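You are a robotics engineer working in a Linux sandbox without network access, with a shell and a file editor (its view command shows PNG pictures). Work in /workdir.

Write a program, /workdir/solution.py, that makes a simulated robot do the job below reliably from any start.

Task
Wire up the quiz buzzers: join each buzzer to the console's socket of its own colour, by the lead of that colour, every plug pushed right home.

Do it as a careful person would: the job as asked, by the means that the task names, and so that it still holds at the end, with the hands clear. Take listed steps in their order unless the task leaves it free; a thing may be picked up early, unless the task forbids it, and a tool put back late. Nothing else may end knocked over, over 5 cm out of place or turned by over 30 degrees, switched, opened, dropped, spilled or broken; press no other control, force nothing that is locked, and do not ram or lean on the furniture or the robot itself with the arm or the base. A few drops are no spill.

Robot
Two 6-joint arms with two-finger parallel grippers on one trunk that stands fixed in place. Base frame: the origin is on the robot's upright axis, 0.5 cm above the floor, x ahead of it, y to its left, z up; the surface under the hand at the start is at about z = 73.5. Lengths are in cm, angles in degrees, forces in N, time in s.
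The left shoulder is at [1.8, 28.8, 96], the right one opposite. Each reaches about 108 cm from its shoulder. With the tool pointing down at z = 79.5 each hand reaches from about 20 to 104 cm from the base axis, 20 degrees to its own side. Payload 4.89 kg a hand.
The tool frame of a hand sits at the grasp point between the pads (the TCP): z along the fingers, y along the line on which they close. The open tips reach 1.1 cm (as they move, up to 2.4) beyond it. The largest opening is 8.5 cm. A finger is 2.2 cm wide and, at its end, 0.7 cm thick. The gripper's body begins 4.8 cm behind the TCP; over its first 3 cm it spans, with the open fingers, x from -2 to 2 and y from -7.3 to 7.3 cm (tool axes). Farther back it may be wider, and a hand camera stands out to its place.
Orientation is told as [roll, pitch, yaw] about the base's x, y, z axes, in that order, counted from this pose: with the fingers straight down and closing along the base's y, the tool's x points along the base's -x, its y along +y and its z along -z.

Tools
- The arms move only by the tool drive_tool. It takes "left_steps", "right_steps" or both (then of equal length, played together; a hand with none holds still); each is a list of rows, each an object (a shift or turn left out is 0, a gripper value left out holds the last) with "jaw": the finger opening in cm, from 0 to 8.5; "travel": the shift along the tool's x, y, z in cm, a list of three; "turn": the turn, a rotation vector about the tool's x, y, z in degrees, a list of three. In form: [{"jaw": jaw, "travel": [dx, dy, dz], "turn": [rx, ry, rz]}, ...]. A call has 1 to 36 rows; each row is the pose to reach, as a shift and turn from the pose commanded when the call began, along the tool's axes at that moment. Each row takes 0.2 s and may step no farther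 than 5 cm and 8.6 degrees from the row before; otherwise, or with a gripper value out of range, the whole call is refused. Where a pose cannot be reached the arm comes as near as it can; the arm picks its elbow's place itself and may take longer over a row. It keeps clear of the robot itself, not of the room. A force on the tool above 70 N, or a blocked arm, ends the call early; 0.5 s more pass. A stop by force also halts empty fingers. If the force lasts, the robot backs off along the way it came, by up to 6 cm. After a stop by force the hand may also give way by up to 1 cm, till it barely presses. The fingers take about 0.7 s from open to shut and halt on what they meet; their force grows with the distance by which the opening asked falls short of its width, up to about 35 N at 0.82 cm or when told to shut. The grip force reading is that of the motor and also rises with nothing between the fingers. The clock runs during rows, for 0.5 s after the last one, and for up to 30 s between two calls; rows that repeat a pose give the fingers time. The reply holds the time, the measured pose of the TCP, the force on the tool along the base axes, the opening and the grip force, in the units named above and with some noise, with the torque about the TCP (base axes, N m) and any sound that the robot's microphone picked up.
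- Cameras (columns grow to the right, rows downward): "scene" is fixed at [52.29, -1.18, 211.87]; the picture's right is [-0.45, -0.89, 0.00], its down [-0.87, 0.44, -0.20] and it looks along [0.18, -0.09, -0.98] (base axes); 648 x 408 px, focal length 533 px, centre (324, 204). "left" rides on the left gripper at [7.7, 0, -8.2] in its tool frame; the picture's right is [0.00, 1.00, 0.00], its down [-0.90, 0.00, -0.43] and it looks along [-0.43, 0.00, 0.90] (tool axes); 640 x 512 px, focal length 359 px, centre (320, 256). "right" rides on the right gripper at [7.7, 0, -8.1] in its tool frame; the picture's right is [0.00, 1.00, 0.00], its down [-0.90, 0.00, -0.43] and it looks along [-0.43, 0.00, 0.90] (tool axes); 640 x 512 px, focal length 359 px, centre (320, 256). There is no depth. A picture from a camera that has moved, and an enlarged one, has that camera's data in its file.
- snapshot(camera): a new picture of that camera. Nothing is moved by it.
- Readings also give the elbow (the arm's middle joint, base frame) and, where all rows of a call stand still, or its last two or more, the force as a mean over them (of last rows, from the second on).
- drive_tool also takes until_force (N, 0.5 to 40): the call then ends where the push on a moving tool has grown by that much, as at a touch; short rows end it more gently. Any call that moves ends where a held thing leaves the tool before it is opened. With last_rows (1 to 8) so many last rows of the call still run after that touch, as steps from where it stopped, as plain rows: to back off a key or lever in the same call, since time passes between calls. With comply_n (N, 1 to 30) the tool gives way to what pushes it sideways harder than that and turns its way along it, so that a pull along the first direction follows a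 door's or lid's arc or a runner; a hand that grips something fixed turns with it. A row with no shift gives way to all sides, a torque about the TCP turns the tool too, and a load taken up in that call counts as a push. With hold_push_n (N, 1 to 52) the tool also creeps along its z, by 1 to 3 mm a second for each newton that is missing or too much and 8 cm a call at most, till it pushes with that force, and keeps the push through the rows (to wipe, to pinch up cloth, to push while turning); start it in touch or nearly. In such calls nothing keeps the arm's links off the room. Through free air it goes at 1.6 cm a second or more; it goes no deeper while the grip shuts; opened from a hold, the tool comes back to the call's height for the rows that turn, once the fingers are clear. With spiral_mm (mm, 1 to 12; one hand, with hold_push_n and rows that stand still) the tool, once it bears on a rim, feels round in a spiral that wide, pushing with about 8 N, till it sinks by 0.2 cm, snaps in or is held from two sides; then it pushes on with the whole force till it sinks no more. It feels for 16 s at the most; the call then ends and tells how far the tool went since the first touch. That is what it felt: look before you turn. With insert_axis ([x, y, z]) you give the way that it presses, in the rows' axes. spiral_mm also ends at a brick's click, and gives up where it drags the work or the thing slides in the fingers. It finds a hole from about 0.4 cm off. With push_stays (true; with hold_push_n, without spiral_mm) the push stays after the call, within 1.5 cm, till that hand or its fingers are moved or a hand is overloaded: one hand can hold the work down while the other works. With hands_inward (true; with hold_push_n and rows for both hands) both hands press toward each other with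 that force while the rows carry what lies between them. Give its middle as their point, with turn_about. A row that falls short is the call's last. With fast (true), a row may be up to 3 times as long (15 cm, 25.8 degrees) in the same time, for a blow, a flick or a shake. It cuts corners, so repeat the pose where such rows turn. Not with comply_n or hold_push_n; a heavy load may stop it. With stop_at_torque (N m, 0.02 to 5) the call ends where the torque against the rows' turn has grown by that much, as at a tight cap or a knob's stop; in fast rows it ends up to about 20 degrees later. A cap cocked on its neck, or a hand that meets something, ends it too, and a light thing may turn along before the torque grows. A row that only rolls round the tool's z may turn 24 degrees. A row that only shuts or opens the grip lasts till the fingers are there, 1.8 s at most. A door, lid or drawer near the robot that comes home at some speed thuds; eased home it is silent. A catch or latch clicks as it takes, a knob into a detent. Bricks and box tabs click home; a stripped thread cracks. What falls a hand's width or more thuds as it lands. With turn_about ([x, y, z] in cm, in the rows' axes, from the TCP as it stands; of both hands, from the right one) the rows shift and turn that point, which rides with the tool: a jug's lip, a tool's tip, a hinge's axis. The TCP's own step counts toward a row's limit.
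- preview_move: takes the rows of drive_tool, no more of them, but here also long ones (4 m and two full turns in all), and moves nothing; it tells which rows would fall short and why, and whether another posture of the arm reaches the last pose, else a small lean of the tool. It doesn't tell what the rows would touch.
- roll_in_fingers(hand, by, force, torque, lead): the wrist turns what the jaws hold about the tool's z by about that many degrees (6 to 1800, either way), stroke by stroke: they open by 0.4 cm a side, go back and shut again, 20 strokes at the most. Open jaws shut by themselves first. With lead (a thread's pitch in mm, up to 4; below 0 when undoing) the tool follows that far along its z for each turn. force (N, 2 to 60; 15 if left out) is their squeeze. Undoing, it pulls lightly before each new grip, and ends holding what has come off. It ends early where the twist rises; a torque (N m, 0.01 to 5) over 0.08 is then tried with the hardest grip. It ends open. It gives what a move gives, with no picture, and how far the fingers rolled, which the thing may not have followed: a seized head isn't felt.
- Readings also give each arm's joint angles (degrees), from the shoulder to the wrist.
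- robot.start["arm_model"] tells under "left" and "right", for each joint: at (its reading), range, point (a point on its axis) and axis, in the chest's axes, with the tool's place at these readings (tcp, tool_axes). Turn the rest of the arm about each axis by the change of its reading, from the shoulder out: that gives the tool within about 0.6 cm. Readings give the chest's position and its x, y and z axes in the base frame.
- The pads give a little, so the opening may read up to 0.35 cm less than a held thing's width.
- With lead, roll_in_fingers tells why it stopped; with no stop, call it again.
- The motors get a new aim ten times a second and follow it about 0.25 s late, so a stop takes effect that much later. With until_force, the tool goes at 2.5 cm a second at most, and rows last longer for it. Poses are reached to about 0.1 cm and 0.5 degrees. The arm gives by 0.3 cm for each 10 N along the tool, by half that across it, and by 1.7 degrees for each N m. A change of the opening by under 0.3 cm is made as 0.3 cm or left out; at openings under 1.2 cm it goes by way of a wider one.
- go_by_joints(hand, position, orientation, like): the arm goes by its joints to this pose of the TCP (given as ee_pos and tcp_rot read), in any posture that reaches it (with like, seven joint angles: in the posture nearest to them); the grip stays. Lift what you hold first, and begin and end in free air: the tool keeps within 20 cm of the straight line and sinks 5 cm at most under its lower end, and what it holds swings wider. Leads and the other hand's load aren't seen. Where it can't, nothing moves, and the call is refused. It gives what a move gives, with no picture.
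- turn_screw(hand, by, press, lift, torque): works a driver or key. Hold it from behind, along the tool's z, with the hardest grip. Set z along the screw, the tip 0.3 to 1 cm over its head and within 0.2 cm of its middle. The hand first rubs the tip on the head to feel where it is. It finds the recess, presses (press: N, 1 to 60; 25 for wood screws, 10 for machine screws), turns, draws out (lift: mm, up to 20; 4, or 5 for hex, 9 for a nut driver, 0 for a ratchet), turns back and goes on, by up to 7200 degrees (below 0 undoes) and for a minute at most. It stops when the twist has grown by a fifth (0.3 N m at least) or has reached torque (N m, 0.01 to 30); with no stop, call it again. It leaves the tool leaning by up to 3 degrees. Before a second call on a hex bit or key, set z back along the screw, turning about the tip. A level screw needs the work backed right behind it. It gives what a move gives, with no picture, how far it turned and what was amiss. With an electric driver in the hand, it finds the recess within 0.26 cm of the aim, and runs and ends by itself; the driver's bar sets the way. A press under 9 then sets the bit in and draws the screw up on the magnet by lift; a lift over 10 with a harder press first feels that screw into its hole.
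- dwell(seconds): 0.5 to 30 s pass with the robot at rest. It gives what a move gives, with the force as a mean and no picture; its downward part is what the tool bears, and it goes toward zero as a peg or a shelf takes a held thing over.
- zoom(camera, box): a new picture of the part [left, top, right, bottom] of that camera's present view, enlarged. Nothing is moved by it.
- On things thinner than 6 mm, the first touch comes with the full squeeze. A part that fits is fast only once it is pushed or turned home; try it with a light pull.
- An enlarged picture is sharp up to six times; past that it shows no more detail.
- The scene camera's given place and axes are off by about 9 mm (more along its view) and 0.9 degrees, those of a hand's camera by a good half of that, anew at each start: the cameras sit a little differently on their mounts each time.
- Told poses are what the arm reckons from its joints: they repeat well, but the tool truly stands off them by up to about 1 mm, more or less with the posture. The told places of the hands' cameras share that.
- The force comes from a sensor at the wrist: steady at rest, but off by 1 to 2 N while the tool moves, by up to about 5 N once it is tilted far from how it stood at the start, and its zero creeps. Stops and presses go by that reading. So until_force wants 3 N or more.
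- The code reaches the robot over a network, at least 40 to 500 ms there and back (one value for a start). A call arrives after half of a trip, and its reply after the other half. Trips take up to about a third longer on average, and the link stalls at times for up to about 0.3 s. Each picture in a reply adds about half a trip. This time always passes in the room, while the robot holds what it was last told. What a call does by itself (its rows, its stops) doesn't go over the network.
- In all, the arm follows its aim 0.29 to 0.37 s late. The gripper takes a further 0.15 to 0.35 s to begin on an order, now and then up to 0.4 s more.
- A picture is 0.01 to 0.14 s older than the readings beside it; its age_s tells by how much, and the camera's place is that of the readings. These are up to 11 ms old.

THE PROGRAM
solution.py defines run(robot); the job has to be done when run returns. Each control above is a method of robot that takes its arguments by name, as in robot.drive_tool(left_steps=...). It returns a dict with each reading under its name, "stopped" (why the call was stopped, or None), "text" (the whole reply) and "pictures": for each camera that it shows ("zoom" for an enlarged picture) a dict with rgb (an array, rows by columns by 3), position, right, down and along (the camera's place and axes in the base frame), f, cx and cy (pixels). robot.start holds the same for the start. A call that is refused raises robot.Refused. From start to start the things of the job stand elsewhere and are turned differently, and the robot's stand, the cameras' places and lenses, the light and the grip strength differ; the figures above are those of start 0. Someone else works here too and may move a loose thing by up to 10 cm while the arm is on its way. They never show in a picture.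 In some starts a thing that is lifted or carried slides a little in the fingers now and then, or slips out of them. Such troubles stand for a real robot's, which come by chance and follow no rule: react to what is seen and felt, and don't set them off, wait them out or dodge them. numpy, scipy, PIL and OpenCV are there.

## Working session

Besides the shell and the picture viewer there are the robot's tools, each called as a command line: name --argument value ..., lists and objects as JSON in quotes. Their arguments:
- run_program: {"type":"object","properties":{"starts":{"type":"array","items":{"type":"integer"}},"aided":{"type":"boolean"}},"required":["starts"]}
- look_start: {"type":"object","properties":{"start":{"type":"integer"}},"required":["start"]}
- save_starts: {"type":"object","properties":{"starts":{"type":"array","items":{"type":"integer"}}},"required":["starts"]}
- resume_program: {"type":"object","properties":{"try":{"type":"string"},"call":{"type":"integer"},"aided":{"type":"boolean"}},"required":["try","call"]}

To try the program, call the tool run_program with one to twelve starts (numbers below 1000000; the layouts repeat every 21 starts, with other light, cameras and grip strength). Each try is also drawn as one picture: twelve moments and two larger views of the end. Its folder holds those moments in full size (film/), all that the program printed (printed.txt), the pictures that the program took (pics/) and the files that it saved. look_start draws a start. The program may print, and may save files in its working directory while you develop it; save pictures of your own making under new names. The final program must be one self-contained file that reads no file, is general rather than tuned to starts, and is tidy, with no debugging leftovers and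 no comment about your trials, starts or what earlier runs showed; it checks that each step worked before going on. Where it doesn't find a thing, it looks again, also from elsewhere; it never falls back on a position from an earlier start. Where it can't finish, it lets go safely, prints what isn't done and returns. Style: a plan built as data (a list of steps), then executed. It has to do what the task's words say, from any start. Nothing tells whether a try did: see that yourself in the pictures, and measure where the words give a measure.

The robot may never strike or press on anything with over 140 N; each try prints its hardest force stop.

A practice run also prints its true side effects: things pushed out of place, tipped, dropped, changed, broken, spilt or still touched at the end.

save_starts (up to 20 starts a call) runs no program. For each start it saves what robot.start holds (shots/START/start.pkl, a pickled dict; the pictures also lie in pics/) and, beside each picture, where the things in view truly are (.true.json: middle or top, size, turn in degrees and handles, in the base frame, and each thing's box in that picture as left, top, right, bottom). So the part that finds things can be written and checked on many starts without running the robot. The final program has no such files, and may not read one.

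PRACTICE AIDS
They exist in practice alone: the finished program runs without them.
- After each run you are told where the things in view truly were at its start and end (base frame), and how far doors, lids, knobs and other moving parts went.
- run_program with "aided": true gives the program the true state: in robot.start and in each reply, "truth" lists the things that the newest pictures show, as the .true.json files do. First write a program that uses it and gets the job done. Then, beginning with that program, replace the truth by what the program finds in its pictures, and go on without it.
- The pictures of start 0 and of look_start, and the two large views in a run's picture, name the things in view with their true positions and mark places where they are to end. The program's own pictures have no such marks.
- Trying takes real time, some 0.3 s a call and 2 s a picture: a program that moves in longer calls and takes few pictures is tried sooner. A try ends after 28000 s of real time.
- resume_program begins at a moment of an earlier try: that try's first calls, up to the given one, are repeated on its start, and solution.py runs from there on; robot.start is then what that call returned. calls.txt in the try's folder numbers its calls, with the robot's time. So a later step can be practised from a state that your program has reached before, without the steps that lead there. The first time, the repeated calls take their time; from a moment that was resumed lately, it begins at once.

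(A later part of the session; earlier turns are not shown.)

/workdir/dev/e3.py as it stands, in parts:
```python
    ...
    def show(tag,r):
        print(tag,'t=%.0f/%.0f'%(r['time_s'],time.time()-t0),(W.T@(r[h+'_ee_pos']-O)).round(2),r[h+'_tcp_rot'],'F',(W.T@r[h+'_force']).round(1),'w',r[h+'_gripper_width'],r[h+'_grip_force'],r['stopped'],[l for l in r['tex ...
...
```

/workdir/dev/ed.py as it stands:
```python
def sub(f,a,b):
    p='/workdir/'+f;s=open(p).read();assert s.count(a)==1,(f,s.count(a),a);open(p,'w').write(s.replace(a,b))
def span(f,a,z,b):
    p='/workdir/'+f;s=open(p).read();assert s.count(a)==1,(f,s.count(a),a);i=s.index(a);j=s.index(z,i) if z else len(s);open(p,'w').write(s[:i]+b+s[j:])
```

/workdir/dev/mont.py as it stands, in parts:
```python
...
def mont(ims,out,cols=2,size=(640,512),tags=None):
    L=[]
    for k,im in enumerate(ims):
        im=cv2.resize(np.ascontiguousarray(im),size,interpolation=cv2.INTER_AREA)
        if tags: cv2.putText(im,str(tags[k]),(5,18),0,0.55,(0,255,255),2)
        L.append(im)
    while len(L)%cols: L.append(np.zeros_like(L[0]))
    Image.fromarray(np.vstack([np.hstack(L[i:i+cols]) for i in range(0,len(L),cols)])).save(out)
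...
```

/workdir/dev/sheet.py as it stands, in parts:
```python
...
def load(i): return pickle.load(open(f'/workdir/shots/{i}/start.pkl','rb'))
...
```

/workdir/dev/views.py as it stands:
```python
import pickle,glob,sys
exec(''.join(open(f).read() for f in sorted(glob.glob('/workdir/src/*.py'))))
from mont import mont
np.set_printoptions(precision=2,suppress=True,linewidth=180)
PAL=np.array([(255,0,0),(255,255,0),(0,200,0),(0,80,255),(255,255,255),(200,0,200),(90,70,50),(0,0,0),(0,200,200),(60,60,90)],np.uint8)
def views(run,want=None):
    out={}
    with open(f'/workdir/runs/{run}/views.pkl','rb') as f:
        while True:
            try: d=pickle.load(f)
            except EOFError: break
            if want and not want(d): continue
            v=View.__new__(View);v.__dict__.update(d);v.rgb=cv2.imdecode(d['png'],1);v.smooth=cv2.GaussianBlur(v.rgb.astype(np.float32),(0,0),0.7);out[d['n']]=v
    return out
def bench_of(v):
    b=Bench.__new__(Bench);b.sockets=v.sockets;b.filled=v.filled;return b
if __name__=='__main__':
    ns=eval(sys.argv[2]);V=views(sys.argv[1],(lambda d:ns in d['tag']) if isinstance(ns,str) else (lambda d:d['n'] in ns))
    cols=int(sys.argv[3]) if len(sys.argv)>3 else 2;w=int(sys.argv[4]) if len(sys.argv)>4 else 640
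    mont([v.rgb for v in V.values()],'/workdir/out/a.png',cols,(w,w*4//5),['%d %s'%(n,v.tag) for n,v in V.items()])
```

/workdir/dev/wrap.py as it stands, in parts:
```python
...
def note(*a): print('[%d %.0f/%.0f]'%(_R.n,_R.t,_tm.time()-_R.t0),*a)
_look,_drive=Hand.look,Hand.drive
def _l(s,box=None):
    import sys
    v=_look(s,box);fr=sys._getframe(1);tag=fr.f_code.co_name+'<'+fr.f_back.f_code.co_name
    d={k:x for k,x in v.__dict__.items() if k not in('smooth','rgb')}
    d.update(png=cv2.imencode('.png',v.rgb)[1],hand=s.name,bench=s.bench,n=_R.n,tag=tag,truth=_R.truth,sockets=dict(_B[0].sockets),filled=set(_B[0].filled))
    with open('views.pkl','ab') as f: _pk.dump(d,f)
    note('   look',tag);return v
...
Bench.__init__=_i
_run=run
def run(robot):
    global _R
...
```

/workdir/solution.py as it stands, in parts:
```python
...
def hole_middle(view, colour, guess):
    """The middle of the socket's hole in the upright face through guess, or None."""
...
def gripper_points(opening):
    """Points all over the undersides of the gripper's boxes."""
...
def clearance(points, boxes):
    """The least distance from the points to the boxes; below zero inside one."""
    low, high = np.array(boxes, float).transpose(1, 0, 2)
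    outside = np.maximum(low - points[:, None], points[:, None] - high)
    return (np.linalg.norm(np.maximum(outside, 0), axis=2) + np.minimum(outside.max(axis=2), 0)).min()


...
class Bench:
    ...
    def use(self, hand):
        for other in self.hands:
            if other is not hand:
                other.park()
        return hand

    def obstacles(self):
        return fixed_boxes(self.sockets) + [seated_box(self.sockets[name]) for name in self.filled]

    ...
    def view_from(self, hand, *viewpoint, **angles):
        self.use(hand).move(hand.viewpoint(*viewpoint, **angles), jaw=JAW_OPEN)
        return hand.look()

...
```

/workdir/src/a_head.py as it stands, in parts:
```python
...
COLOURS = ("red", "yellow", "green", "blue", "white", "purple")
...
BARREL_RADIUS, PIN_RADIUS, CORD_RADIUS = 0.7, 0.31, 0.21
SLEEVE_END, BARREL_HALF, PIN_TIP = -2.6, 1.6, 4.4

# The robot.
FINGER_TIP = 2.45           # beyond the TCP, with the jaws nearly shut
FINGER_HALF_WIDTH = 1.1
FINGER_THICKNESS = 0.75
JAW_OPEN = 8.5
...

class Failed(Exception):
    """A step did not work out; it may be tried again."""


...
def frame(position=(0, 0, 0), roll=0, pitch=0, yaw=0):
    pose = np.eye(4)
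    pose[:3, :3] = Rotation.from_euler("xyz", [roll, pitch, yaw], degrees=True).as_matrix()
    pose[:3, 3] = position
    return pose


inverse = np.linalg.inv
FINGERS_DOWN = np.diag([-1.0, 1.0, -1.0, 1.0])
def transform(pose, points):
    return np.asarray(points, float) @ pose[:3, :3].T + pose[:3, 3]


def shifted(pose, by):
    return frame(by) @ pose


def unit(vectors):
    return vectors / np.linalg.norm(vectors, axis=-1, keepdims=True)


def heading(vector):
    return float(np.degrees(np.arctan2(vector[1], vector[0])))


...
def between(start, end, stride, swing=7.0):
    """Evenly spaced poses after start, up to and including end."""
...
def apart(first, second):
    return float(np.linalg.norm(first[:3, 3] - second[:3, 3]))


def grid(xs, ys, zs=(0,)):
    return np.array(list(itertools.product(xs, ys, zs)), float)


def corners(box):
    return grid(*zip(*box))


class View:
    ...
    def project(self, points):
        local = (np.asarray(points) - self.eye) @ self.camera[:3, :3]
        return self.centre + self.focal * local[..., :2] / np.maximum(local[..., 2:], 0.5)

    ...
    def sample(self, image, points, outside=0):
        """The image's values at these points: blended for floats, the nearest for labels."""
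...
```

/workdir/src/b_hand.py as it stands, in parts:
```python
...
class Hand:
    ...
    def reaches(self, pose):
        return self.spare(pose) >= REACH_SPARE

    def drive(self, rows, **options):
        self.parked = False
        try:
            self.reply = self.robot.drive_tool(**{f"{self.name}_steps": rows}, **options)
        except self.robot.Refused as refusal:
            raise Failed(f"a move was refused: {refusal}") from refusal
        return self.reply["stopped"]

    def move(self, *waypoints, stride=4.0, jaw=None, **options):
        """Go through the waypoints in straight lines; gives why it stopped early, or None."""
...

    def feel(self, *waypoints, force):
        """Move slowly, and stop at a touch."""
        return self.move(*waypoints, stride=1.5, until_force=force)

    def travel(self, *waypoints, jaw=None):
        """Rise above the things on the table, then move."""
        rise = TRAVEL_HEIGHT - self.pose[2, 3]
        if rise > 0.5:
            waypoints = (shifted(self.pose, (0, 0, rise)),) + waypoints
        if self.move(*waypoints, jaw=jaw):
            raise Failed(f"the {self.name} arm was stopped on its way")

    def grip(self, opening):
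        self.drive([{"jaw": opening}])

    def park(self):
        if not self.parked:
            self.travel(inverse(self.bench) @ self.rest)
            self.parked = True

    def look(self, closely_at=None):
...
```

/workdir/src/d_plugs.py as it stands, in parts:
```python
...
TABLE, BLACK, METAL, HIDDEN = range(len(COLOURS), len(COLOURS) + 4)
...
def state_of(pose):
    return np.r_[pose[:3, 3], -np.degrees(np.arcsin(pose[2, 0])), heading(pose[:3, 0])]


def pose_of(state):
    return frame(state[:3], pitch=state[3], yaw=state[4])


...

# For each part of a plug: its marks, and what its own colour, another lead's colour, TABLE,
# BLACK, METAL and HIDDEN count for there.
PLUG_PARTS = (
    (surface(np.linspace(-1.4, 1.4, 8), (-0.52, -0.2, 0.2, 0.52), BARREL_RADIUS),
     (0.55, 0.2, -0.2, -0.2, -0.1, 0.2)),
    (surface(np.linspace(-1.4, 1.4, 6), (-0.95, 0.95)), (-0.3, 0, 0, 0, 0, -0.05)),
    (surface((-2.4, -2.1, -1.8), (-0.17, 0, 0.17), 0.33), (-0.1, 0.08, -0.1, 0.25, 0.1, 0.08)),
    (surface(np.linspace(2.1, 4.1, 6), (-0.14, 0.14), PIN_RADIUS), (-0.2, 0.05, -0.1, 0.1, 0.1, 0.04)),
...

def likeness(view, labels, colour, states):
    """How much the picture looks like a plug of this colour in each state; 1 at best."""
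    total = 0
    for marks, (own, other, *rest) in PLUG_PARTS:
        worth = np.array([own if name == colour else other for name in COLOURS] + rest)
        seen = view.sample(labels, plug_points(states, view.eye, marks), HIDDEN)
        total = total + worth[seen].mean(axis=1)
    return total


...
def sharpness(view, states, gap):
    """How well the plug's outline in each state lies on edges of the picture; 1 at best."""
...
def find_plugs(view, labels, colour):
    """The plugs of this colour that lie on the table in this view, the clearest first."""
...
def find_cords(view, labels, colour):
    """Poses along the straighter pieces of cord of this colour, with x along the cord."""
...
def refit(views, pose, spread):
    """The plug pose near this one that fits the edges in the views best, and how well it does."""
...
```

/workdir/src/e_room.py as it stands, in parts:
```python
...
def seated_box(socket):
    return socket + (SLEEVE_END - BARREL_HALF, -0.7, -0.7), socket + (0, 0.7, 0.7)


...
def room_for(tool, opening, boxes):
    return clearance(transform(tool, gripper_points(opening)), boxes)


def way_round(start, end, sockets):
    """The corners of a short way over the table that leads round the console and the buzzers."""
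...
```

```bash
cd /workdir && python3 - <<'EOF'
import sys;sys.path.insert(0,'dev')
from ed import *
sub('src/d_plugs.py','def likeness(view, labels, colour, states):','def likeness(view, labels, colour, states, parts=PLUG_PARTS):')
sub('src/d_plugs.py','in PLUG_PARTS:\n','in parts:\n')
sub('src/d_plugs.py','''# For each part of a plug: its marks, and what its own colour, another lead's colour, TABLE,
# BLACK, METAL and HIDDEN count for there.''','''# For a plug's barrel, the strips beside it, its sleeve, its pin and its cord: their marks, and
# what the plug's own colour, another lead's colour, TABLE, BLACK, METAL and HIDDEN count for there.''')
open('src/d_plugs.py','a').write('''def plug_gap(view, labels, colour, socket):
    """How far the plug in this socket is from home; None if there is none."""
    states = np.array([(*(socket - (BARREL_HALF + gap, 0, 0)), 0, 0) for gap in np.arange(-0.3, 2.6, 0.1)])
    scores = likeness(view, labels, colour, states, PLUG_PARTS[::2])
    if scores.max() < 0.6:
        return None
    best = states[np.argmax(scores + sharpness(view, states, 0.12))]
    pose, fit = refit([view], pose_of(best), (0.3, 0.1, 0.02, 0.3, 1))
    return socket[0] - BARREL_HALF - pose[0, 3] if fit > 0.25 else None


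''')
sub('src/b_hand.py','''    def feel(self, *waypoints, force):
        """Move slowly, and stop at a touch."""
        return self.move(*waypoints, stride=1.5, until_force=force)
''','''    def feel(self, *waypoints, force=TOUCH):
        """Move in short rows and stop at a touch; gives how far the tool is from the end."""
        self.move(*waypoints, stride=0.5, until_force=force)
        return apart(self.pose, waypoints[-1])
''')
sub('src/b_hand.py','''    def park(self):''','''    def release(self):
        """Open the fingers a little and draw them back."""
        self.grip(float(np.clip(self.opening + 0.8, 1.3, JAW_OPEN)))
        self.held = None
        self.move(self.pose @ frame((0, 0, -8)))

    def park(self):''')
sub('src/a_head.py','''

class Failed''','''TOUCH, TUG = 4, 7           # forces that end an approach, and a carry


class Failed''')
open('src/g_grasp.py','w').write('''# ---------------------------------------------------------------- choosing a grasp

# A barrel, or a piece of cord so far behind its barrel, with x toward the pin.
Target = namedtuple("Target", "pose radius behind cost")
# A way to take a target.  Only a firm one will do to push the plug home; the others serve
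# to bring it out into the open.
Style = namedtuple("Style", "firm along tilt roll jaw turn cost")
Grasp = namedtuple("Grasp", "hand target style cost")

BARREL_STYLES = [
    Style(True, along, tilt, roll, jaw, 0,
          0.5 * abs(along + 0.3) + 0.04 * abs(tilt - 18) + 0.1 * abs(roll) + 2.2 - jaw)
    for along, tilt, roll, jaw in itertools.product(
        (-0.3, 0.15, -0.7), (18, 24, 12, 30), (0, -7, 7), (2.2, 1.9))
] + [
    Style(False, along, tilt, roll, 1.9, turn,
          4 + 0.4 * abs(along + 0.3) + 0.03 * abs(tilt - 10) + 0.1 * abs(roll) + turn / 360)
    for along, tilt, roll, turn in itertools.product(
        (-0.3, -1.0, -1.6, 0.5, 1.3), (10, 0, 20, 30, -10), (0, -8, 8, -14, 14), (0, 180))
]
CORD_STYLES = [Style(False, 0, tilt, 0, jaw, turn, 4.5 + 0.08 * tilt + 1.7 - jaw)
               for tilt, jaw, turn in itertools.product((0, 8, 16), (1.7, 1.25), (0, 180))]


def tool_angles(tool):
    return Rotation.from_matrix((tool @ FINGERS_DOWN)[:3, :3]).as_euler("xyz", degrees=True)


def fingertips(tool):
    return transform(tool, (0, 0, FINGER_TIP))


def grip_pose(target, style):
    """The tool pose with the fingertips as far round the target as the table lets them go."""
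    lean = np.radians(style.tilt)
    depth = FINGER_TIP + (FINGER_HALF_WIDTH * abs(np.sin(lean)) - 0.6) / np.cos(lean)
    tool = (target.pose @ frame((style.along, 0, 0), roll=style.roll)
            @ frame(pitch=-style.tilt, yaw=style.turn) @ FINGERS_DOWN @ frame((0, 0, -depth)))
    extent = np.array([FINGER_HALF_WIDTH, style.jaw / 2 + FINGER_THICKNESS, FINGER_TIP])
    lowest = transform(tool, corners((-extent, extent)))[:, 2].min()
    floor = 0.08 if target.radius == BARREL_RADIUS else -0.12
    return tool @ frame((0, 0, max(0, floor - lowest) / tool[2, 2]))


def in_hand(tool, plug):
    """The plug's pose in the tool frame once the pads have centred it."""
    relative = inverse(tool) @ plug
    along = unit(relative[:3, 0] * (1, 0, 1))
    across = np.array([0, -np.sign(along[0]), 0])
    held = frame(relative[:3, 3] * (1, 0, 1))
    held[:3, :3] = np.stack([along, across, np.cross(along, across)], axis=1)
    return held


def bite(held):
    """The length of barrel that lies between the pads."""
    axis = transform(held, grid(np.linspace(-BARREL_HALF, BARREL_HALF, 64), (0,)))
    return 2 * BARREL_HALF * np.mean((abs(axis[:, 0]) < FINGER_HALF_WIDTH) & (axis[:, 2] < FINGER_TIP - 0.1))


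def before(socket, held, gap):
    """The tool pose that has the tip of the held plug's pin so far before the socket."""
    return frame(socket - (PIN_TIP + gap, 0, 0)) @ inverse(held)


def can_plug(hand, held, socket):
    tool = before(socket, held, BARREL_HALF - PIN_TIP)
    _, pitch, yaw = tool_angles(tool)
    return abs(yaw) < 10 and -38 < pitch < -9 and hand.reaches(tool)


def can_take(hand, target, style, socket, boxes):
    tool = grip_pose(target, style)
    held = in_hand(tool, target.pose)
    if target.radius == BARREL_RADIUS and bite(held) < (1.1 if style.firm else 0.35):
        return False
    return (abs(tool_angles(tool)[2]) < WRIST_TURN and hand.reaches(tool)
            and (not style.firm or can_plug(hand, held, socket))
            and room_for(tool, style.jaw, boxes) > 0.25)


def clutter(view, labels, points, colour=None, own=1.0):
    """The share of these points at which something lies on the table."""
    worth = np.array([own if name == colour else 1 for name in COLOURS] + [0, 0.5, 0.25, 0.1])
    return worth[view.sample(labels, points, HIDDEN)].mean()


def crowding(view, labels, colour, target, along, jaw):
    """The cost of what lies where the fingers would come down, and of what lies across the target."""
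    def share(half_length, sideways, own=1.0):
        points = grid(along + np.linspace(-half_length, half_length, 11), np.r_[sideways, -sideways])
        return clutter(view, labels, transform(target.pose, points), colour, own)

    outer = jaw / 2 + FINGER_THICKNESS
    return (22 * share(1.25, np.linspace(target.radius + 0.25, outer + 0.1, 5))
            + 5 * share(0.8, outer + np.array([0.35, 0.7]))
            + 15 * share(1.25, np.array([0.15, 0.5]) * target.radius, own=0))


def find_targets(view, labels, colour, seated):
    """The loose plugs of this colour and the pieces of cord by which they can be drawn."""
    plugs = find_plugs(view, labels, colour)[:2 - len(seated)]
    targets = [Target(plug.pose, BARREL_RADIUS, 0, 6 * max(0, 0.85 - plug.score)) for plug in plugs]
    for cord in find_cords(view, labels, colour):
        if any(np.linalg.norm(cord[:3, 3] - socket) < 12 and abs(cord[1, 3] - socket[1]) < 4.5
               for socket in seated):
            continue
        if not plugs:
            targets.append(Target(cord, CORD_RADIUS, 6, UNSEEN_COST - 0.1 * cord[0, 3]))
        for plug in plugs:
            relative = inverse(plug.pose) @ cord
            behind, aside = -relative[0, 3], abs(relative[1, 3])
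            if 3.6 < behind < 20 and aside < 0.6 * behind - 1.4:
                pose = cord if relative[0, 0] > 0 else cord @ frame(yaw=180)
                targets.append(Target(pose, CORD_RADIUS, behind, 0.2 * behind + 0.2 * aside))
    return targets


''')
sub('src/a_head.py','''TOUCH, TUG''','''WRIST_TURN = 115
TOUCH, TUG''')
sub('src/g_grasp.py','''
BARREL_STYLES''','''UNSEEN_COST = 6             # of a cord whose plug is not in view

BARREL_STYLES''')
open('src/h_job.py','w').write('''# ---------------------------------------------------------------- the job

STAND_OFF = 1.3
HOME_GAP = 0.25
# Where to look for a lead: x, y toward the side of its buzzer, and from how far.
SEARCH = ((-19, 15, 34), (-6, 20, 30), (-22, 34, 32), (-19, -15, 34), (-28, 12, 28), (-6, -20, 30))


class Wiring(Bench):
    """The steps of the job."""

    def __init__(self, robot):
        super().__init__(robot)
        self.doubtful = set()   # sockets that may hold a plug that is not home
        self.missed = []        # places where a grasp did not work
        self.overview = None    # the last wide view and its labels

    def hand_cost(self, hand, place):
        spare = hand.spare(frame(place, pitch=-18) @ FINGERS_DOWN)
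        return 0.1 * max(0, 7 - spare) + 0.1 * hand.parked - 0.004 * hand.side * place[1]

    def hand_for(self, place):
        return min(self.ready, key=lambda hand: self.hand_cost(hand, place))

    def best_grasp(self, name, view, labels):
        """The cheapest grasp in this view that brings a plug nearer to the socket, or None."""
        (kind, colour), socket, boxes = name, self.sockets[name], self.obstacles()
        seated = [self.sockets[other] for other in self.filled if other[1] == colour]
        targets = find_targets(view, labels, colour, seated)
        outward = np.sign(self.sockets["buzzer", colour][1]) * (1 if kind == "buzzer" else -1)
        hand_costs = {hand: self.hand_cost(hand, socket) for hand in self.ready}
        grasps = []
        for target in targets:
            crowd = functools.cache(functools.partial(crowding, view, labels, colour, target))
            wrong_end = any(other.radius == BARREL_RADIUS
                            and outward * (other.pose[1, 3] - target.pose[1, 3]) > 1.2 for other in targets)
            for style in BARREL_STYLES if target.radius == BARREL_RADIUS else CORD_STYLES:
                place = transform(target.pose, (style.along, 0, 0))
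                misses = sum(np.linalg.norm((place - missed)[:2]) < 1.0 for missed in self.missed)
                cost = target.cost + style.cost + crowd(style.along, style.jaw) + 2.5 * misses + 1.5 * wrong_end
                grasps += [Grasp(hand, target, style, cost + hand_costs[hand]) for hand in self.ready]
        return next((grasp for grasp in sorted(grasps, key=lambda grasp: grasp.cost)
                     if can_take(grasp.hand, grasp.target, grasp.style, socket, boxes)), None)

    def choose_grasp(self, name):
        """Look for the lead, then look at the chosen place from close above."""
        side, found = np.sign(self.sockets["buzzer", name[1]][1]), []
        for attempt, (x, y, distance) in enumerate(SEARCH):
            place = np.array([x, side * y, 0])
            hand = self.hand_for(place if attempt else self.sockets[name])
            view = self.view_from(hand, place, distance, above=24)
            labels = self.labels(view, self.obstacles())
            if not attempt:
                self.overview = view, labels
            found += filter(None, [self.best_grasp(name, view, labels)])
            if found and found[-1].target.cost < UNSEEN_COST - 1:
                break
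        grasp = min(found, key=lambda grasp: grasp.cost, default=None)
        for _ in range(3):
            if grasp is None:
                break
            aimed, (x, y, _) = grasp, grasp.target.pose[:3, 3]
            view = self.view_from(aimed.hand, (min(x, -3), y, 0), 22, above=21)
            labels = self.labels(view, self.obstacles())
            grasp = self.best_grasp(name, view, labels)
            if grasp and grasp.hand is aimed.hand and apart(grasp.target.pose, aimed.target.pose) < 4.5:
                return grasp, view, labels
        if found:
            self.missed.append(aimed.target.pose[:3, 3])
        raise Failed("no plug was found that can be taken")

    def take(self, colour, grasp, top_view, top_labels):
        """Close the fingers on the target, and draw it from under whatever lies on its pin."""
        hand, target, style, _ = grasp
        boxes, tool = self.obstacles(), grip_pose(target, style)
        hand.travel(tool @ frame((0, 0, -11)), tool @ frame((0, 0, -5)), jaw=style.jaw)
        self.missed.append(transform(target.pose, (style.along, 0, 0)))
        if target.radius == BARREL_RADIUS:
            view = hand.look()
            pose, _ = refit([top_view, view], target.pose, (0.25, 0.15, 0.25, 5, 2))
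            if likeness(view, self.labels(view, boxes), colour, state_of(pose)[None])[0] < 0.4:
                raise Failed("the plug is no longer where it was")
            if room_for(grip_pose(target._replace(pose=pose), style), style.jaw, boxes) > 0.1:
                target = target._replace(pose=pose)
                tool = grip_pose(target, style)
        short = hand.feel(tool @ frame((0, 0, -4)), tool)
        if 0.3 < short < 1.6 and room_for(tool, style.jaw + 1, boxes) > 0.1:
            hand.grip(style.jaw + 1)
            hand.grip(style.jaw)
            short = hand.feel(tool)
        if short > 0.5:
            raise Failed("something is in the way of the fingers")
        hand.grip(0)
        if not -0.4 < hand.opening - 2 * target.radius < 0.12:
            hand.release()
            raise Failed("the fingers did not close on the lead")
        self.missed.pop()
        hand.held = in_hand(hand.pose, target.pose)
        pin = transform(target.pose, grid(np.linspace(1, PIN_TIP, 12), (-0.5, 0, 0.5)))
        seen = top_view.sample(top_labels, pin, HIDDEN)
        crossed = np.sum((seen < TABLE) & (seen != COLOURS.index(colour))) > 2
        drawn = shifted(hand.pose, (0, 0, 0.5) - 3.5 * target.pose[:3, 0] * (1, 1, 0))
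        if (target.radius == BARREL_RADIUS and (crossed or clearance(pin + (0, 0, 2.5), boxes) < 0.1)
                and all(room_for(pose, 1.4, boxes) > 0.25 for pose in between(hand.pose, drawn, 1))):
            hand.feel(drawn, force=TUG)

    def carry(self, hand, goal, heights):
        """Lift what the hand holds, bring it round the fixed things and lower it to the goal."""
        start, boxes = hand.pose, self.obstacles()
        way = way_round(fingertips(start), fingertips(goal), self.sockets)
        covered = np.r_[0, np.cumsum(np.linalg.norm(np.diff(way, axis=0), axis=1))]
        first, last = tool_angles(start), tool_angles(goal)
        parts = np.linspace(0, 1, int(max(covered[-1] / 1.3, abs(last - first).max() / 6)) + 2)
        points = np.vstack([gripper_points(1.4), transform(hand.held, PLUG_POINTS)])
        for height in heights:
            poses = [frame([np.interp(part * covered[-1], covered, axis) for axis in (way + (0, 0, height)).T],
                           *(first + part * (last - first))) @ FINGERS_DOWN @ frame((0, 0, -FINGER_TIP))
                     for part in parts]
            if all(clearance(transform(pose, points), boxes) > 0.6 for pose in poses):
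                break
        width = hand.opening
        stopped = hand.move(*poses, goal, stride=1.5, until_force=TUG)
        if hand.opening < 0.7 * width:
            raise Failed("the lead slipped out of the fingers")
        if stopped and apart(hand.pose, goal) > 1.0:
            raise Failed("the lead was caught on its way")

    def lay_clear(self, hand, name, behind=0):
        """Lay the held lead down with its plug in the open, where it can be taken firmly."""
        colour, socket, boxes = name[1], self.sockets[name], self.obstacles()
        tethers = [self.sockets[other] for other in self.filled if other[1] == colour]
        here = hand.pose @ hand.held @ frame((behind, 0, 0))
        near = grid(np.linspace(-2.5, 2, 12), np.linspace(-2.6, 2.6, 13))
        around = grid(np.linspace(-5, 5.5, 20), np.linspace(-4, 4, 17))

        def cost(spot):
            return (30 * clutter(*self.overview, transform(spot, near), colour, 0.4)
                    + 15 * clutter(*self.overview, transform(spot, around), colour, 0.2)
                    + 0.08 * apart(spot, here) + max(0, 4 - apart(spot, here))
                    + 0.01 * abs(heading(spot[:3, 0])) + 0.2 * bool(behind) * max(0, spot[0, 3] + 5 - here[0, 3])
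                    + sum(max(0, np.linalg.norm(spot[:3, 3] - tether) - 24) for tether in tethers))

        spots = [frame(place, yaw=yaw) for yaw in (0, -35, 35, -70, 70)
                 for place in grid(range(-22, -7, 2), range(-36, 37, 2), (BARREL_RADIUS + 0.1,))]
        for spot in sorted(spots, key=cost):
            tool = spot @ frame((-min(behind, spot[0, 3] + 26), 0, 0)) @ inverse(hand.held)
            target = Target(spot, BARREL_RADIUS, 0, 0)
            if (abs(tool_angles(tool)[2]) < WRIST_TURN and hand.reaches(tool) and room_for(tool, 2.2, boxes) > 1
                    and room_for(grip_pose(target, BARREL_STYLES[0]), 2.2, boxes) > 2
                    and any(can_take(other, target, BARREL_STYLES[0]._replace(tilt=24), socket, boxes)
                            for other in self.ready)):
                self.carry(hand, tool, (3, 6, 9.5))
                break
        self.let_go(hand)

    def let_go(self, hand):
        """Put down what the hand holds where it is, and draw the hand clear."""
        if hand.held is not None:
            drop = fingertips(hand.pose)[2] - 0.6
            if drop > 0.5 and hand.opening > 0.05:
                hand.feel(shifted(hand.pose, (0, 0, -drop)))
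            hand.release()
        elif hand.pose[2, 3] < 9:
            hand.move(hand.pose @ frame((0, 0, -8)))

    def aim(self, hand, name):
        """Measure how the plug sits in the fingers; gives the hole as this hand sees it."""
        socket = self.sockets[name]
        view = hand.look(closely_at=(hand.pose @ hand.held)[:3, 3] + (0.5, 0, 0))
        guess = view.tool @ hand.held
        guesses = [guess @ frame((x, 0, z), pitch=pitch) for x, z, pitch in
                   ((0, 0, 0), (-0.8, 0, 0), (0.8, 0, 0), (0, 0.5, 0), (0, 0, -12), (0, 0, 12))]
        fits = [refit([view], pose, (0.4, 0.08, 0.25, 5, 0.8)) for pose in guesses]
        pose, fit = max(fits, key=lambda result: result[1] + 0.04 * (result is fits[0]))
        if fit < 0.3:
            raise Failed("the plug cannot be made out in the fingers")
        hand.held = inverse(view.tool) @ pose
        if bite(hand.held) < 0.35 or not -42 < tool_angles(before(socket, hand.held, 0))[1] < -7:
            raise Failed("the plug has slid in the fingers")
        hole = hole_middle(view, name[1], socket)
        return socket if hole is None or np.linalg.norm(hole - socket) > 0.45 else hole

    def push_home(self, hand, socket):
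        """Feel for the hole and push; tells whether the pin went in."""
        axis = hand.held[:3, 0].tolist()
        for force in (40, 52):
            hand.drive([{}] * 10, hold_push_n=force, insert_axis=axis, spiral_mm=4)
            snapped = "snap" in hand.reply["text"].partition("heard:")[2]
            gap = socket[0] - BARREL_HALF - (hand.pose @ hand.held)[0, 3]
            if snapped or gap > 1.4:
                return snapped
            axis = hand.pose[0, :3].tolist()
        return True

    def insert(self, hand, name):
        socket = self.sockets[name]
        for _ in range(2):
            hole = self.aim(hand, name)
            hand.feel(before(hole, hand.held, 0.9), before(hole, hand.held, 0.4), force=TUG)
            self.doubtful.add(name)
            if self.push_home(hand, socket):
                hand.release()
                return
            back = (hand.pose @ hand.held)[0, 3] - (socket[0] - PIN_TIP - STAND_OFF)
            hand.move(shifted(hand.pose, (-back, 0, 0)), stride=0.5)
        raise Failed("the pin did not find the hole")

    def push_again(self, name, gap):
        """Take a plug that sticks part way in its socket, and push it home."""
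        socket, style = self.sockets[name], BARREL_STYLES[0]._replace(tilt=21)
        hand = self.use(self.hand_for(socket))
        plug = frame(socket - (BARREL_HALF + gap, 0, 0))
        tool = grip_pose(Target(plug, BARREL_RADIUS, 0, 0), style) @ frame((0, 0, 0.3))
        hand.travel(tool @ frame((0, 0, -8)), tool @ frame((0, 0, -4)), jaw=style.jaw)
        if hand.feel(tool) > 0.5:
            raise Failed("something is in the way of the fingers")
        hand.grip(0)
        if abs(hand.opening - 2 * BARREL_RADIUS) < 0.2:
            hand.held = in_hand(hand.pose, plug)
            self.push_home(hand, socket)
        hand.release()

    def inspect(self, name):
        """Look at a socket and note whether it is filled; gives its plug's gap, None if empty."""
        socket, gaps = self.sockets[name], []
        hand = self.hand_for(socket)
        for yaw, tilt, above in ((0, 15, 14), (25, 18, 8), (-25, 18, 8)):
            view = self.view_from(hand, socket - (3, 0, 0), 20, yaw=yaw, tilt=tilt, above=above)
            gap = plug_gap(view, self.labels(view, []), name[1], socket)
            if gap is not None and gap < HOME_GAP:
                self.filled.add(name)
                return gap
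            gaps += [] if gap is None else [gap]
        self.filled.discard(name)
        return float(np.median(gaps)) if len(gaps) > 1 else None

    def connect(self, name):
        """Get a plug of the socket's colour home in it."""
        if name not in self.sockets or ("buzzer", name[1]) not in self.sockets:
            raise Failed("the buzzer was not found")
        gap = self.inspect(name) if name in self.doubtful else None
        if name in self.filled:
            return
        if gap is not None:
            self.push_again(name, gap)
        else:
            self.doubtful.discard(name)
            self.fetch_and_insert(name)
        self.inspect(name)
        if name not in self.filled:
            raise Failed("the plug is not home")

    def fetch_and_insert(self, name):
        for _ in range(3):
            grasp, view, labels = self.choose_grasp(name)
            hand = grasp.hand
            self.take(name[1], grasp, view, labels)
            if grasp.style.firm:
                break
            self.lay_clear(hand, name, grasp.target.behind)
        else:
            raise Failed("the plug does not come to lie in the open")
        self.carry(hand, before(self.sockets[name], hand.held, STAND_OFF), (6.5, 9.5))
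        try:
            self.insert(hand, name)
        except Failed:
            if hand.opening > BARREL_RADIUS:
                self.lay_clear(hand, name)
            raise

    def withdraw(self):
        for hand in self.hands:
            self.let_go(hand)
            hand.park()


''')
open('src/i_plan.py','w').write('''# ---------------------------------------------------------------- the plan

Step = namedtuple("Step", "action arguments tries")


def wiring_order(sockets):
    """The sockets in an order in which finished leads cover few of the plugs still to be taken."""
    order = []
    for side in (1, -1):
        buzzers = sorted((colour for (kind, colour), place in sockets.items()
                          if kind == "buzzer" and side * place[1] > 0),
                         key=lambda colour: side * sockets["buzzer", colour][1])
        order += [("buzzer", colour) for colour in buzzers[:1]]
        for colour in sorted(buzzers, key=lambda colour: -side * sockets["console", colour][1]):
            order += [name for name in (("buzzer", colour), ("console", colour)) if name not in order]
    return order


def wiring_plan(sockets):
    """Connect every socket; then go over them all again, mending what is not home."""
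    order = wiring_order(sockets)
    return [Step(Wiring.connect, (name,), tries) for tries in (4, 4) for name in order]


def execute(job, plan):
    for step in plan:
        for _ in range(step.tries):
            try:
                for hand in job.ready:
                    job.let_go(hand)
                step.action(job, *step.arguments)
                break
            except Failed as reason:
                print(step.action.__name__, *itertools.chain(*step.arguments), "-", reason)


def run(robot):
    job = Wiring(robot)
    execute(job, [Step(Wiring.survey, (), 3)])
    execute(job, wiring_plan(job.sockets) + [Step(Wiring.withdraw, (), 3)])
    undone = [f"{colour} {kind} plug" for colour in COLOURS for kind in ("buzzer", "console")
              if (kind, colour) not in job.filled]
    print("Not home: " + ", ".join(undone) if undone else "All twelve plugs are home.")
''')
sub('dev/wrap.py','def _l(s,box=None):','def _l(s,closely_at=None):')
sub('dev/wrap.py','v=_look(s,box);','v=_look(s,closely_at);')
sub('dev/wrap.py','''_run=run
''','''def _spy(owner,name,show):
    f=owner[name] if isinstance(owner,dict) else getattr(owner,name)
    def g(*a,**k):
        r=f(*a,**k);note('  ',name,*show(r,*a));return r
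    if isinstance(owner,dict): owner[name]=g
    else: setattr(owner,name,g)
_spy(Wiring,'best_grasp',lambda r,s,n,*a:(n,None) if r is None else (n,r.hand.name,state_of(r.target.pose),'behind %.1f tc %.1f'%r.target[2:],r.style[:6],'cost %.1f'%r.cost))
_spy(Wiring,'aim',lambda r,s,h,n:(n,r-s.sockets[n],state_of(h.pose@h.held),'bite %.2f'%bite(h.held)))
_spy(globals(),'plug_gap',lambda r,v,l,c,s:(c,s,r))
_spy(globals(),'refit',lambda r,v,p,s:(state_of(inverse(p)@r[0]),'%.2f'%r[1]))
_conn=Wiring.connect
def connect(s,n): note('=== connect',n);_conn(s,n)
Wiring.connect=connect
_run=run
''')
EOF
cat > dev/mk.sh <<'EOF'
cd /workdir; cat src/*.py $@ dev/wrap.py > solution.py; python3 -c "import ast;ast.parse(open('solution.py').read())"; python3 -m pyflakes solution.py 2>/dev/null | head
EOF
sh dev/mk.sh
cd dev; sed -i 's/b=Bench.__new__(Bench)/b=Wiring.__new__(Wiring)/' views.py
cat > t4.py <<'EOF'
from views import *
import time
V=views('008_start0',lambda d:d['n'] in (77,93,110,63,35,80,96,113,61))
class R: start=pickle.load(open('/workdir/shots/0/start.pkl','rb'))
for n in (61,77,93,110,96,113):
    v=V[n];b=bench_of(v);L=b.labels(v,[])
    print(n,[(k,round(g,2)) for k,s in v.sockets.items() if (g:=plug_gap(v,L,k[1],s)) is not None])
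ims=[]
for n,name in ((35,('buzzer','green')),(63,('buzzer','red')),(96,('console','green')),(113,('console','green'))):
    v=V[n];b=Wiring(R);b.sockets=v.sockets;b.filled=v.filled-{('buzzer','green')};b.ready=b.hands
    for h in b.hands:h.bench=v.bench
    t=time.time();L=b.labels(v,b.obstacles());r=b.best_grasp(name,v,L)
    print(n,r.hand.name,state_of(r.target.pose),r.target[1:],r.style,r.cost,time.time()-t)
    im=PAL[L]
    for tg in find_targets(v,L,name[1],[]):
        p=v.project(transform(tg.pose,[(0,0,0),(0,1,0)])).round().astype(int);cv2.line(im,tuple(p[0]),tuple(p[1]),(255,128,255))
    ims.append(im)
mont(ims,'/workdir/out/a.png')
print(way_round((3,-25),(-16,-39),v.sockets),way_round((-8,16),(-16,25.6),v.sockets),way_round((-17,16),(-6,2),v.sockets),len(gripper_points(1.4)))
EOF
python3 t4.py
```

```text
61 [(('console', 'red'), np.float64(0.22))]
77 [(('buzzer', 'red'), np.float64(-0.25))]
93 [(('console', 'red'), np.float64(-0.22))]
110 [(('console', 'red'), np.float64(-0.17)), (('buzzer', 'red'), np.float64(-0.19)), (('buzzer', 'yellow'), np.float64(-0.2))]
96 [(('console', 'red'), np.float64(-0.22))]
113 [(('console', 'red'), np.float64(-0.21))]
35 left [-8.36 16.23  0.7  -0.    0.73] (0.7, 0, 0) Style(firm=True, along=0.15, tilt=18, roll=0, jaw=2.2, turn=0, cost=0.2250000000000001) 1.6226229954238676 0.13507080078125
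63 left [-10.6   12.84   0.7   -0.     2.91] (0.7, 0, 0) Style(firm=True, along=-0.3, tilt=18, roll=0, jaw=2.2, turn=0, cost=0.0) -0.15676856159179478 0.10010647773742676
96 right [-11.53  11.95   0.7    0.   -44.08] (0.7, 0, 0) Style(firm=True, along=-0.3, tilt=18, roll=0, jaw=2.2, turn=0, cost=0.0) 0.19925454545454546 0.10494375228881836
113 right [-11.57  11.89   0.7    0.   -44.17] (0.7, 0, 0) Style(firm=True, along=-0.3, tilt=18, roll=0, jaw=2.2, turn=0, cost=0.0) 0.0288 0.10165119171142578
[[  3.  -25.    0. ]
 [ -0.5 -19.    0. ]
 [-15.5 -19.    0. ]
 [-16.  -39.    0. ]] [[ -8.   16.    0. ]
 [-16.   25.6   0. ]] [[-17  16   0]
 [ -6   2   0]] 372
```

View /workdir/out/a.png

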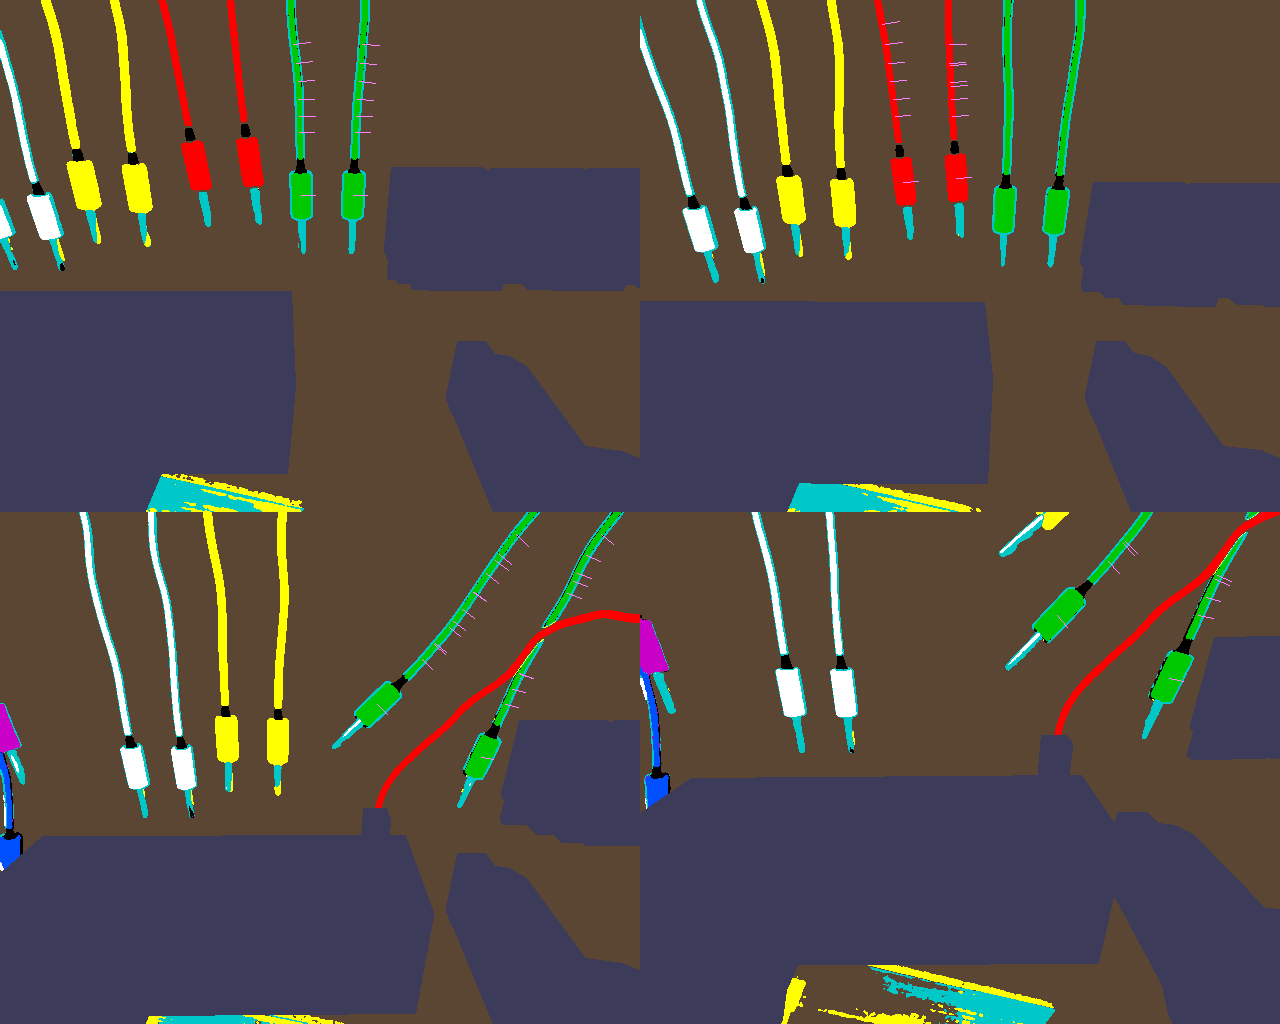

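```bash
cd /workdir && python3 - <<'EOF'
import sys;sys.path.insert(0,'dev')
from ed import *
sub('src/a_head.py','''-2.6, 1.6, 4.4
''','''-2.6, 1.6, 4.4
SEATED = 1.4                # from the middle of a plug that is home to the mouth of its socket
''')
sub('src/d_plugs.py','(socket - (BARREL_HALF + gap, 0, 0)), 0, 0) for gap in np.arange(-0.3, 2.6, 0.1)','(socket - (SEATED + gap, 0, 0)), 0, 0) for gap in np.arange(-0.2, 2.6, 0.1)')
sub('src/d_plugs.py','socket[0] - BARREL_HALF - pose','socket[0] - SEATED - pose')
sub('src/h_job.py','socket[0] - BARREL_HALF - (hand','socket[0] - SEATED - (hand')
sub('src/h_job.py','(BARREL_HALF + gap, 0, 0)','(SEATED + gap, 0, 0)')
sub('src/h_job.py','gap > 1.4:','gap > 1.6:')
sub('src/h_job.py','HOME_GAP = 0.25','HOME_GAP = 0.2')
sub('src/g_grasp.py','BARREL_HALF - PIN_TIP','SEATED - PIN_TIP')
sub('src/e_room.py','SLEEVE_END - BARREL_HALF','SLEEVE_END - SEATED')
EOF
sh dev/mk.sh
```

```text
(no output)
```

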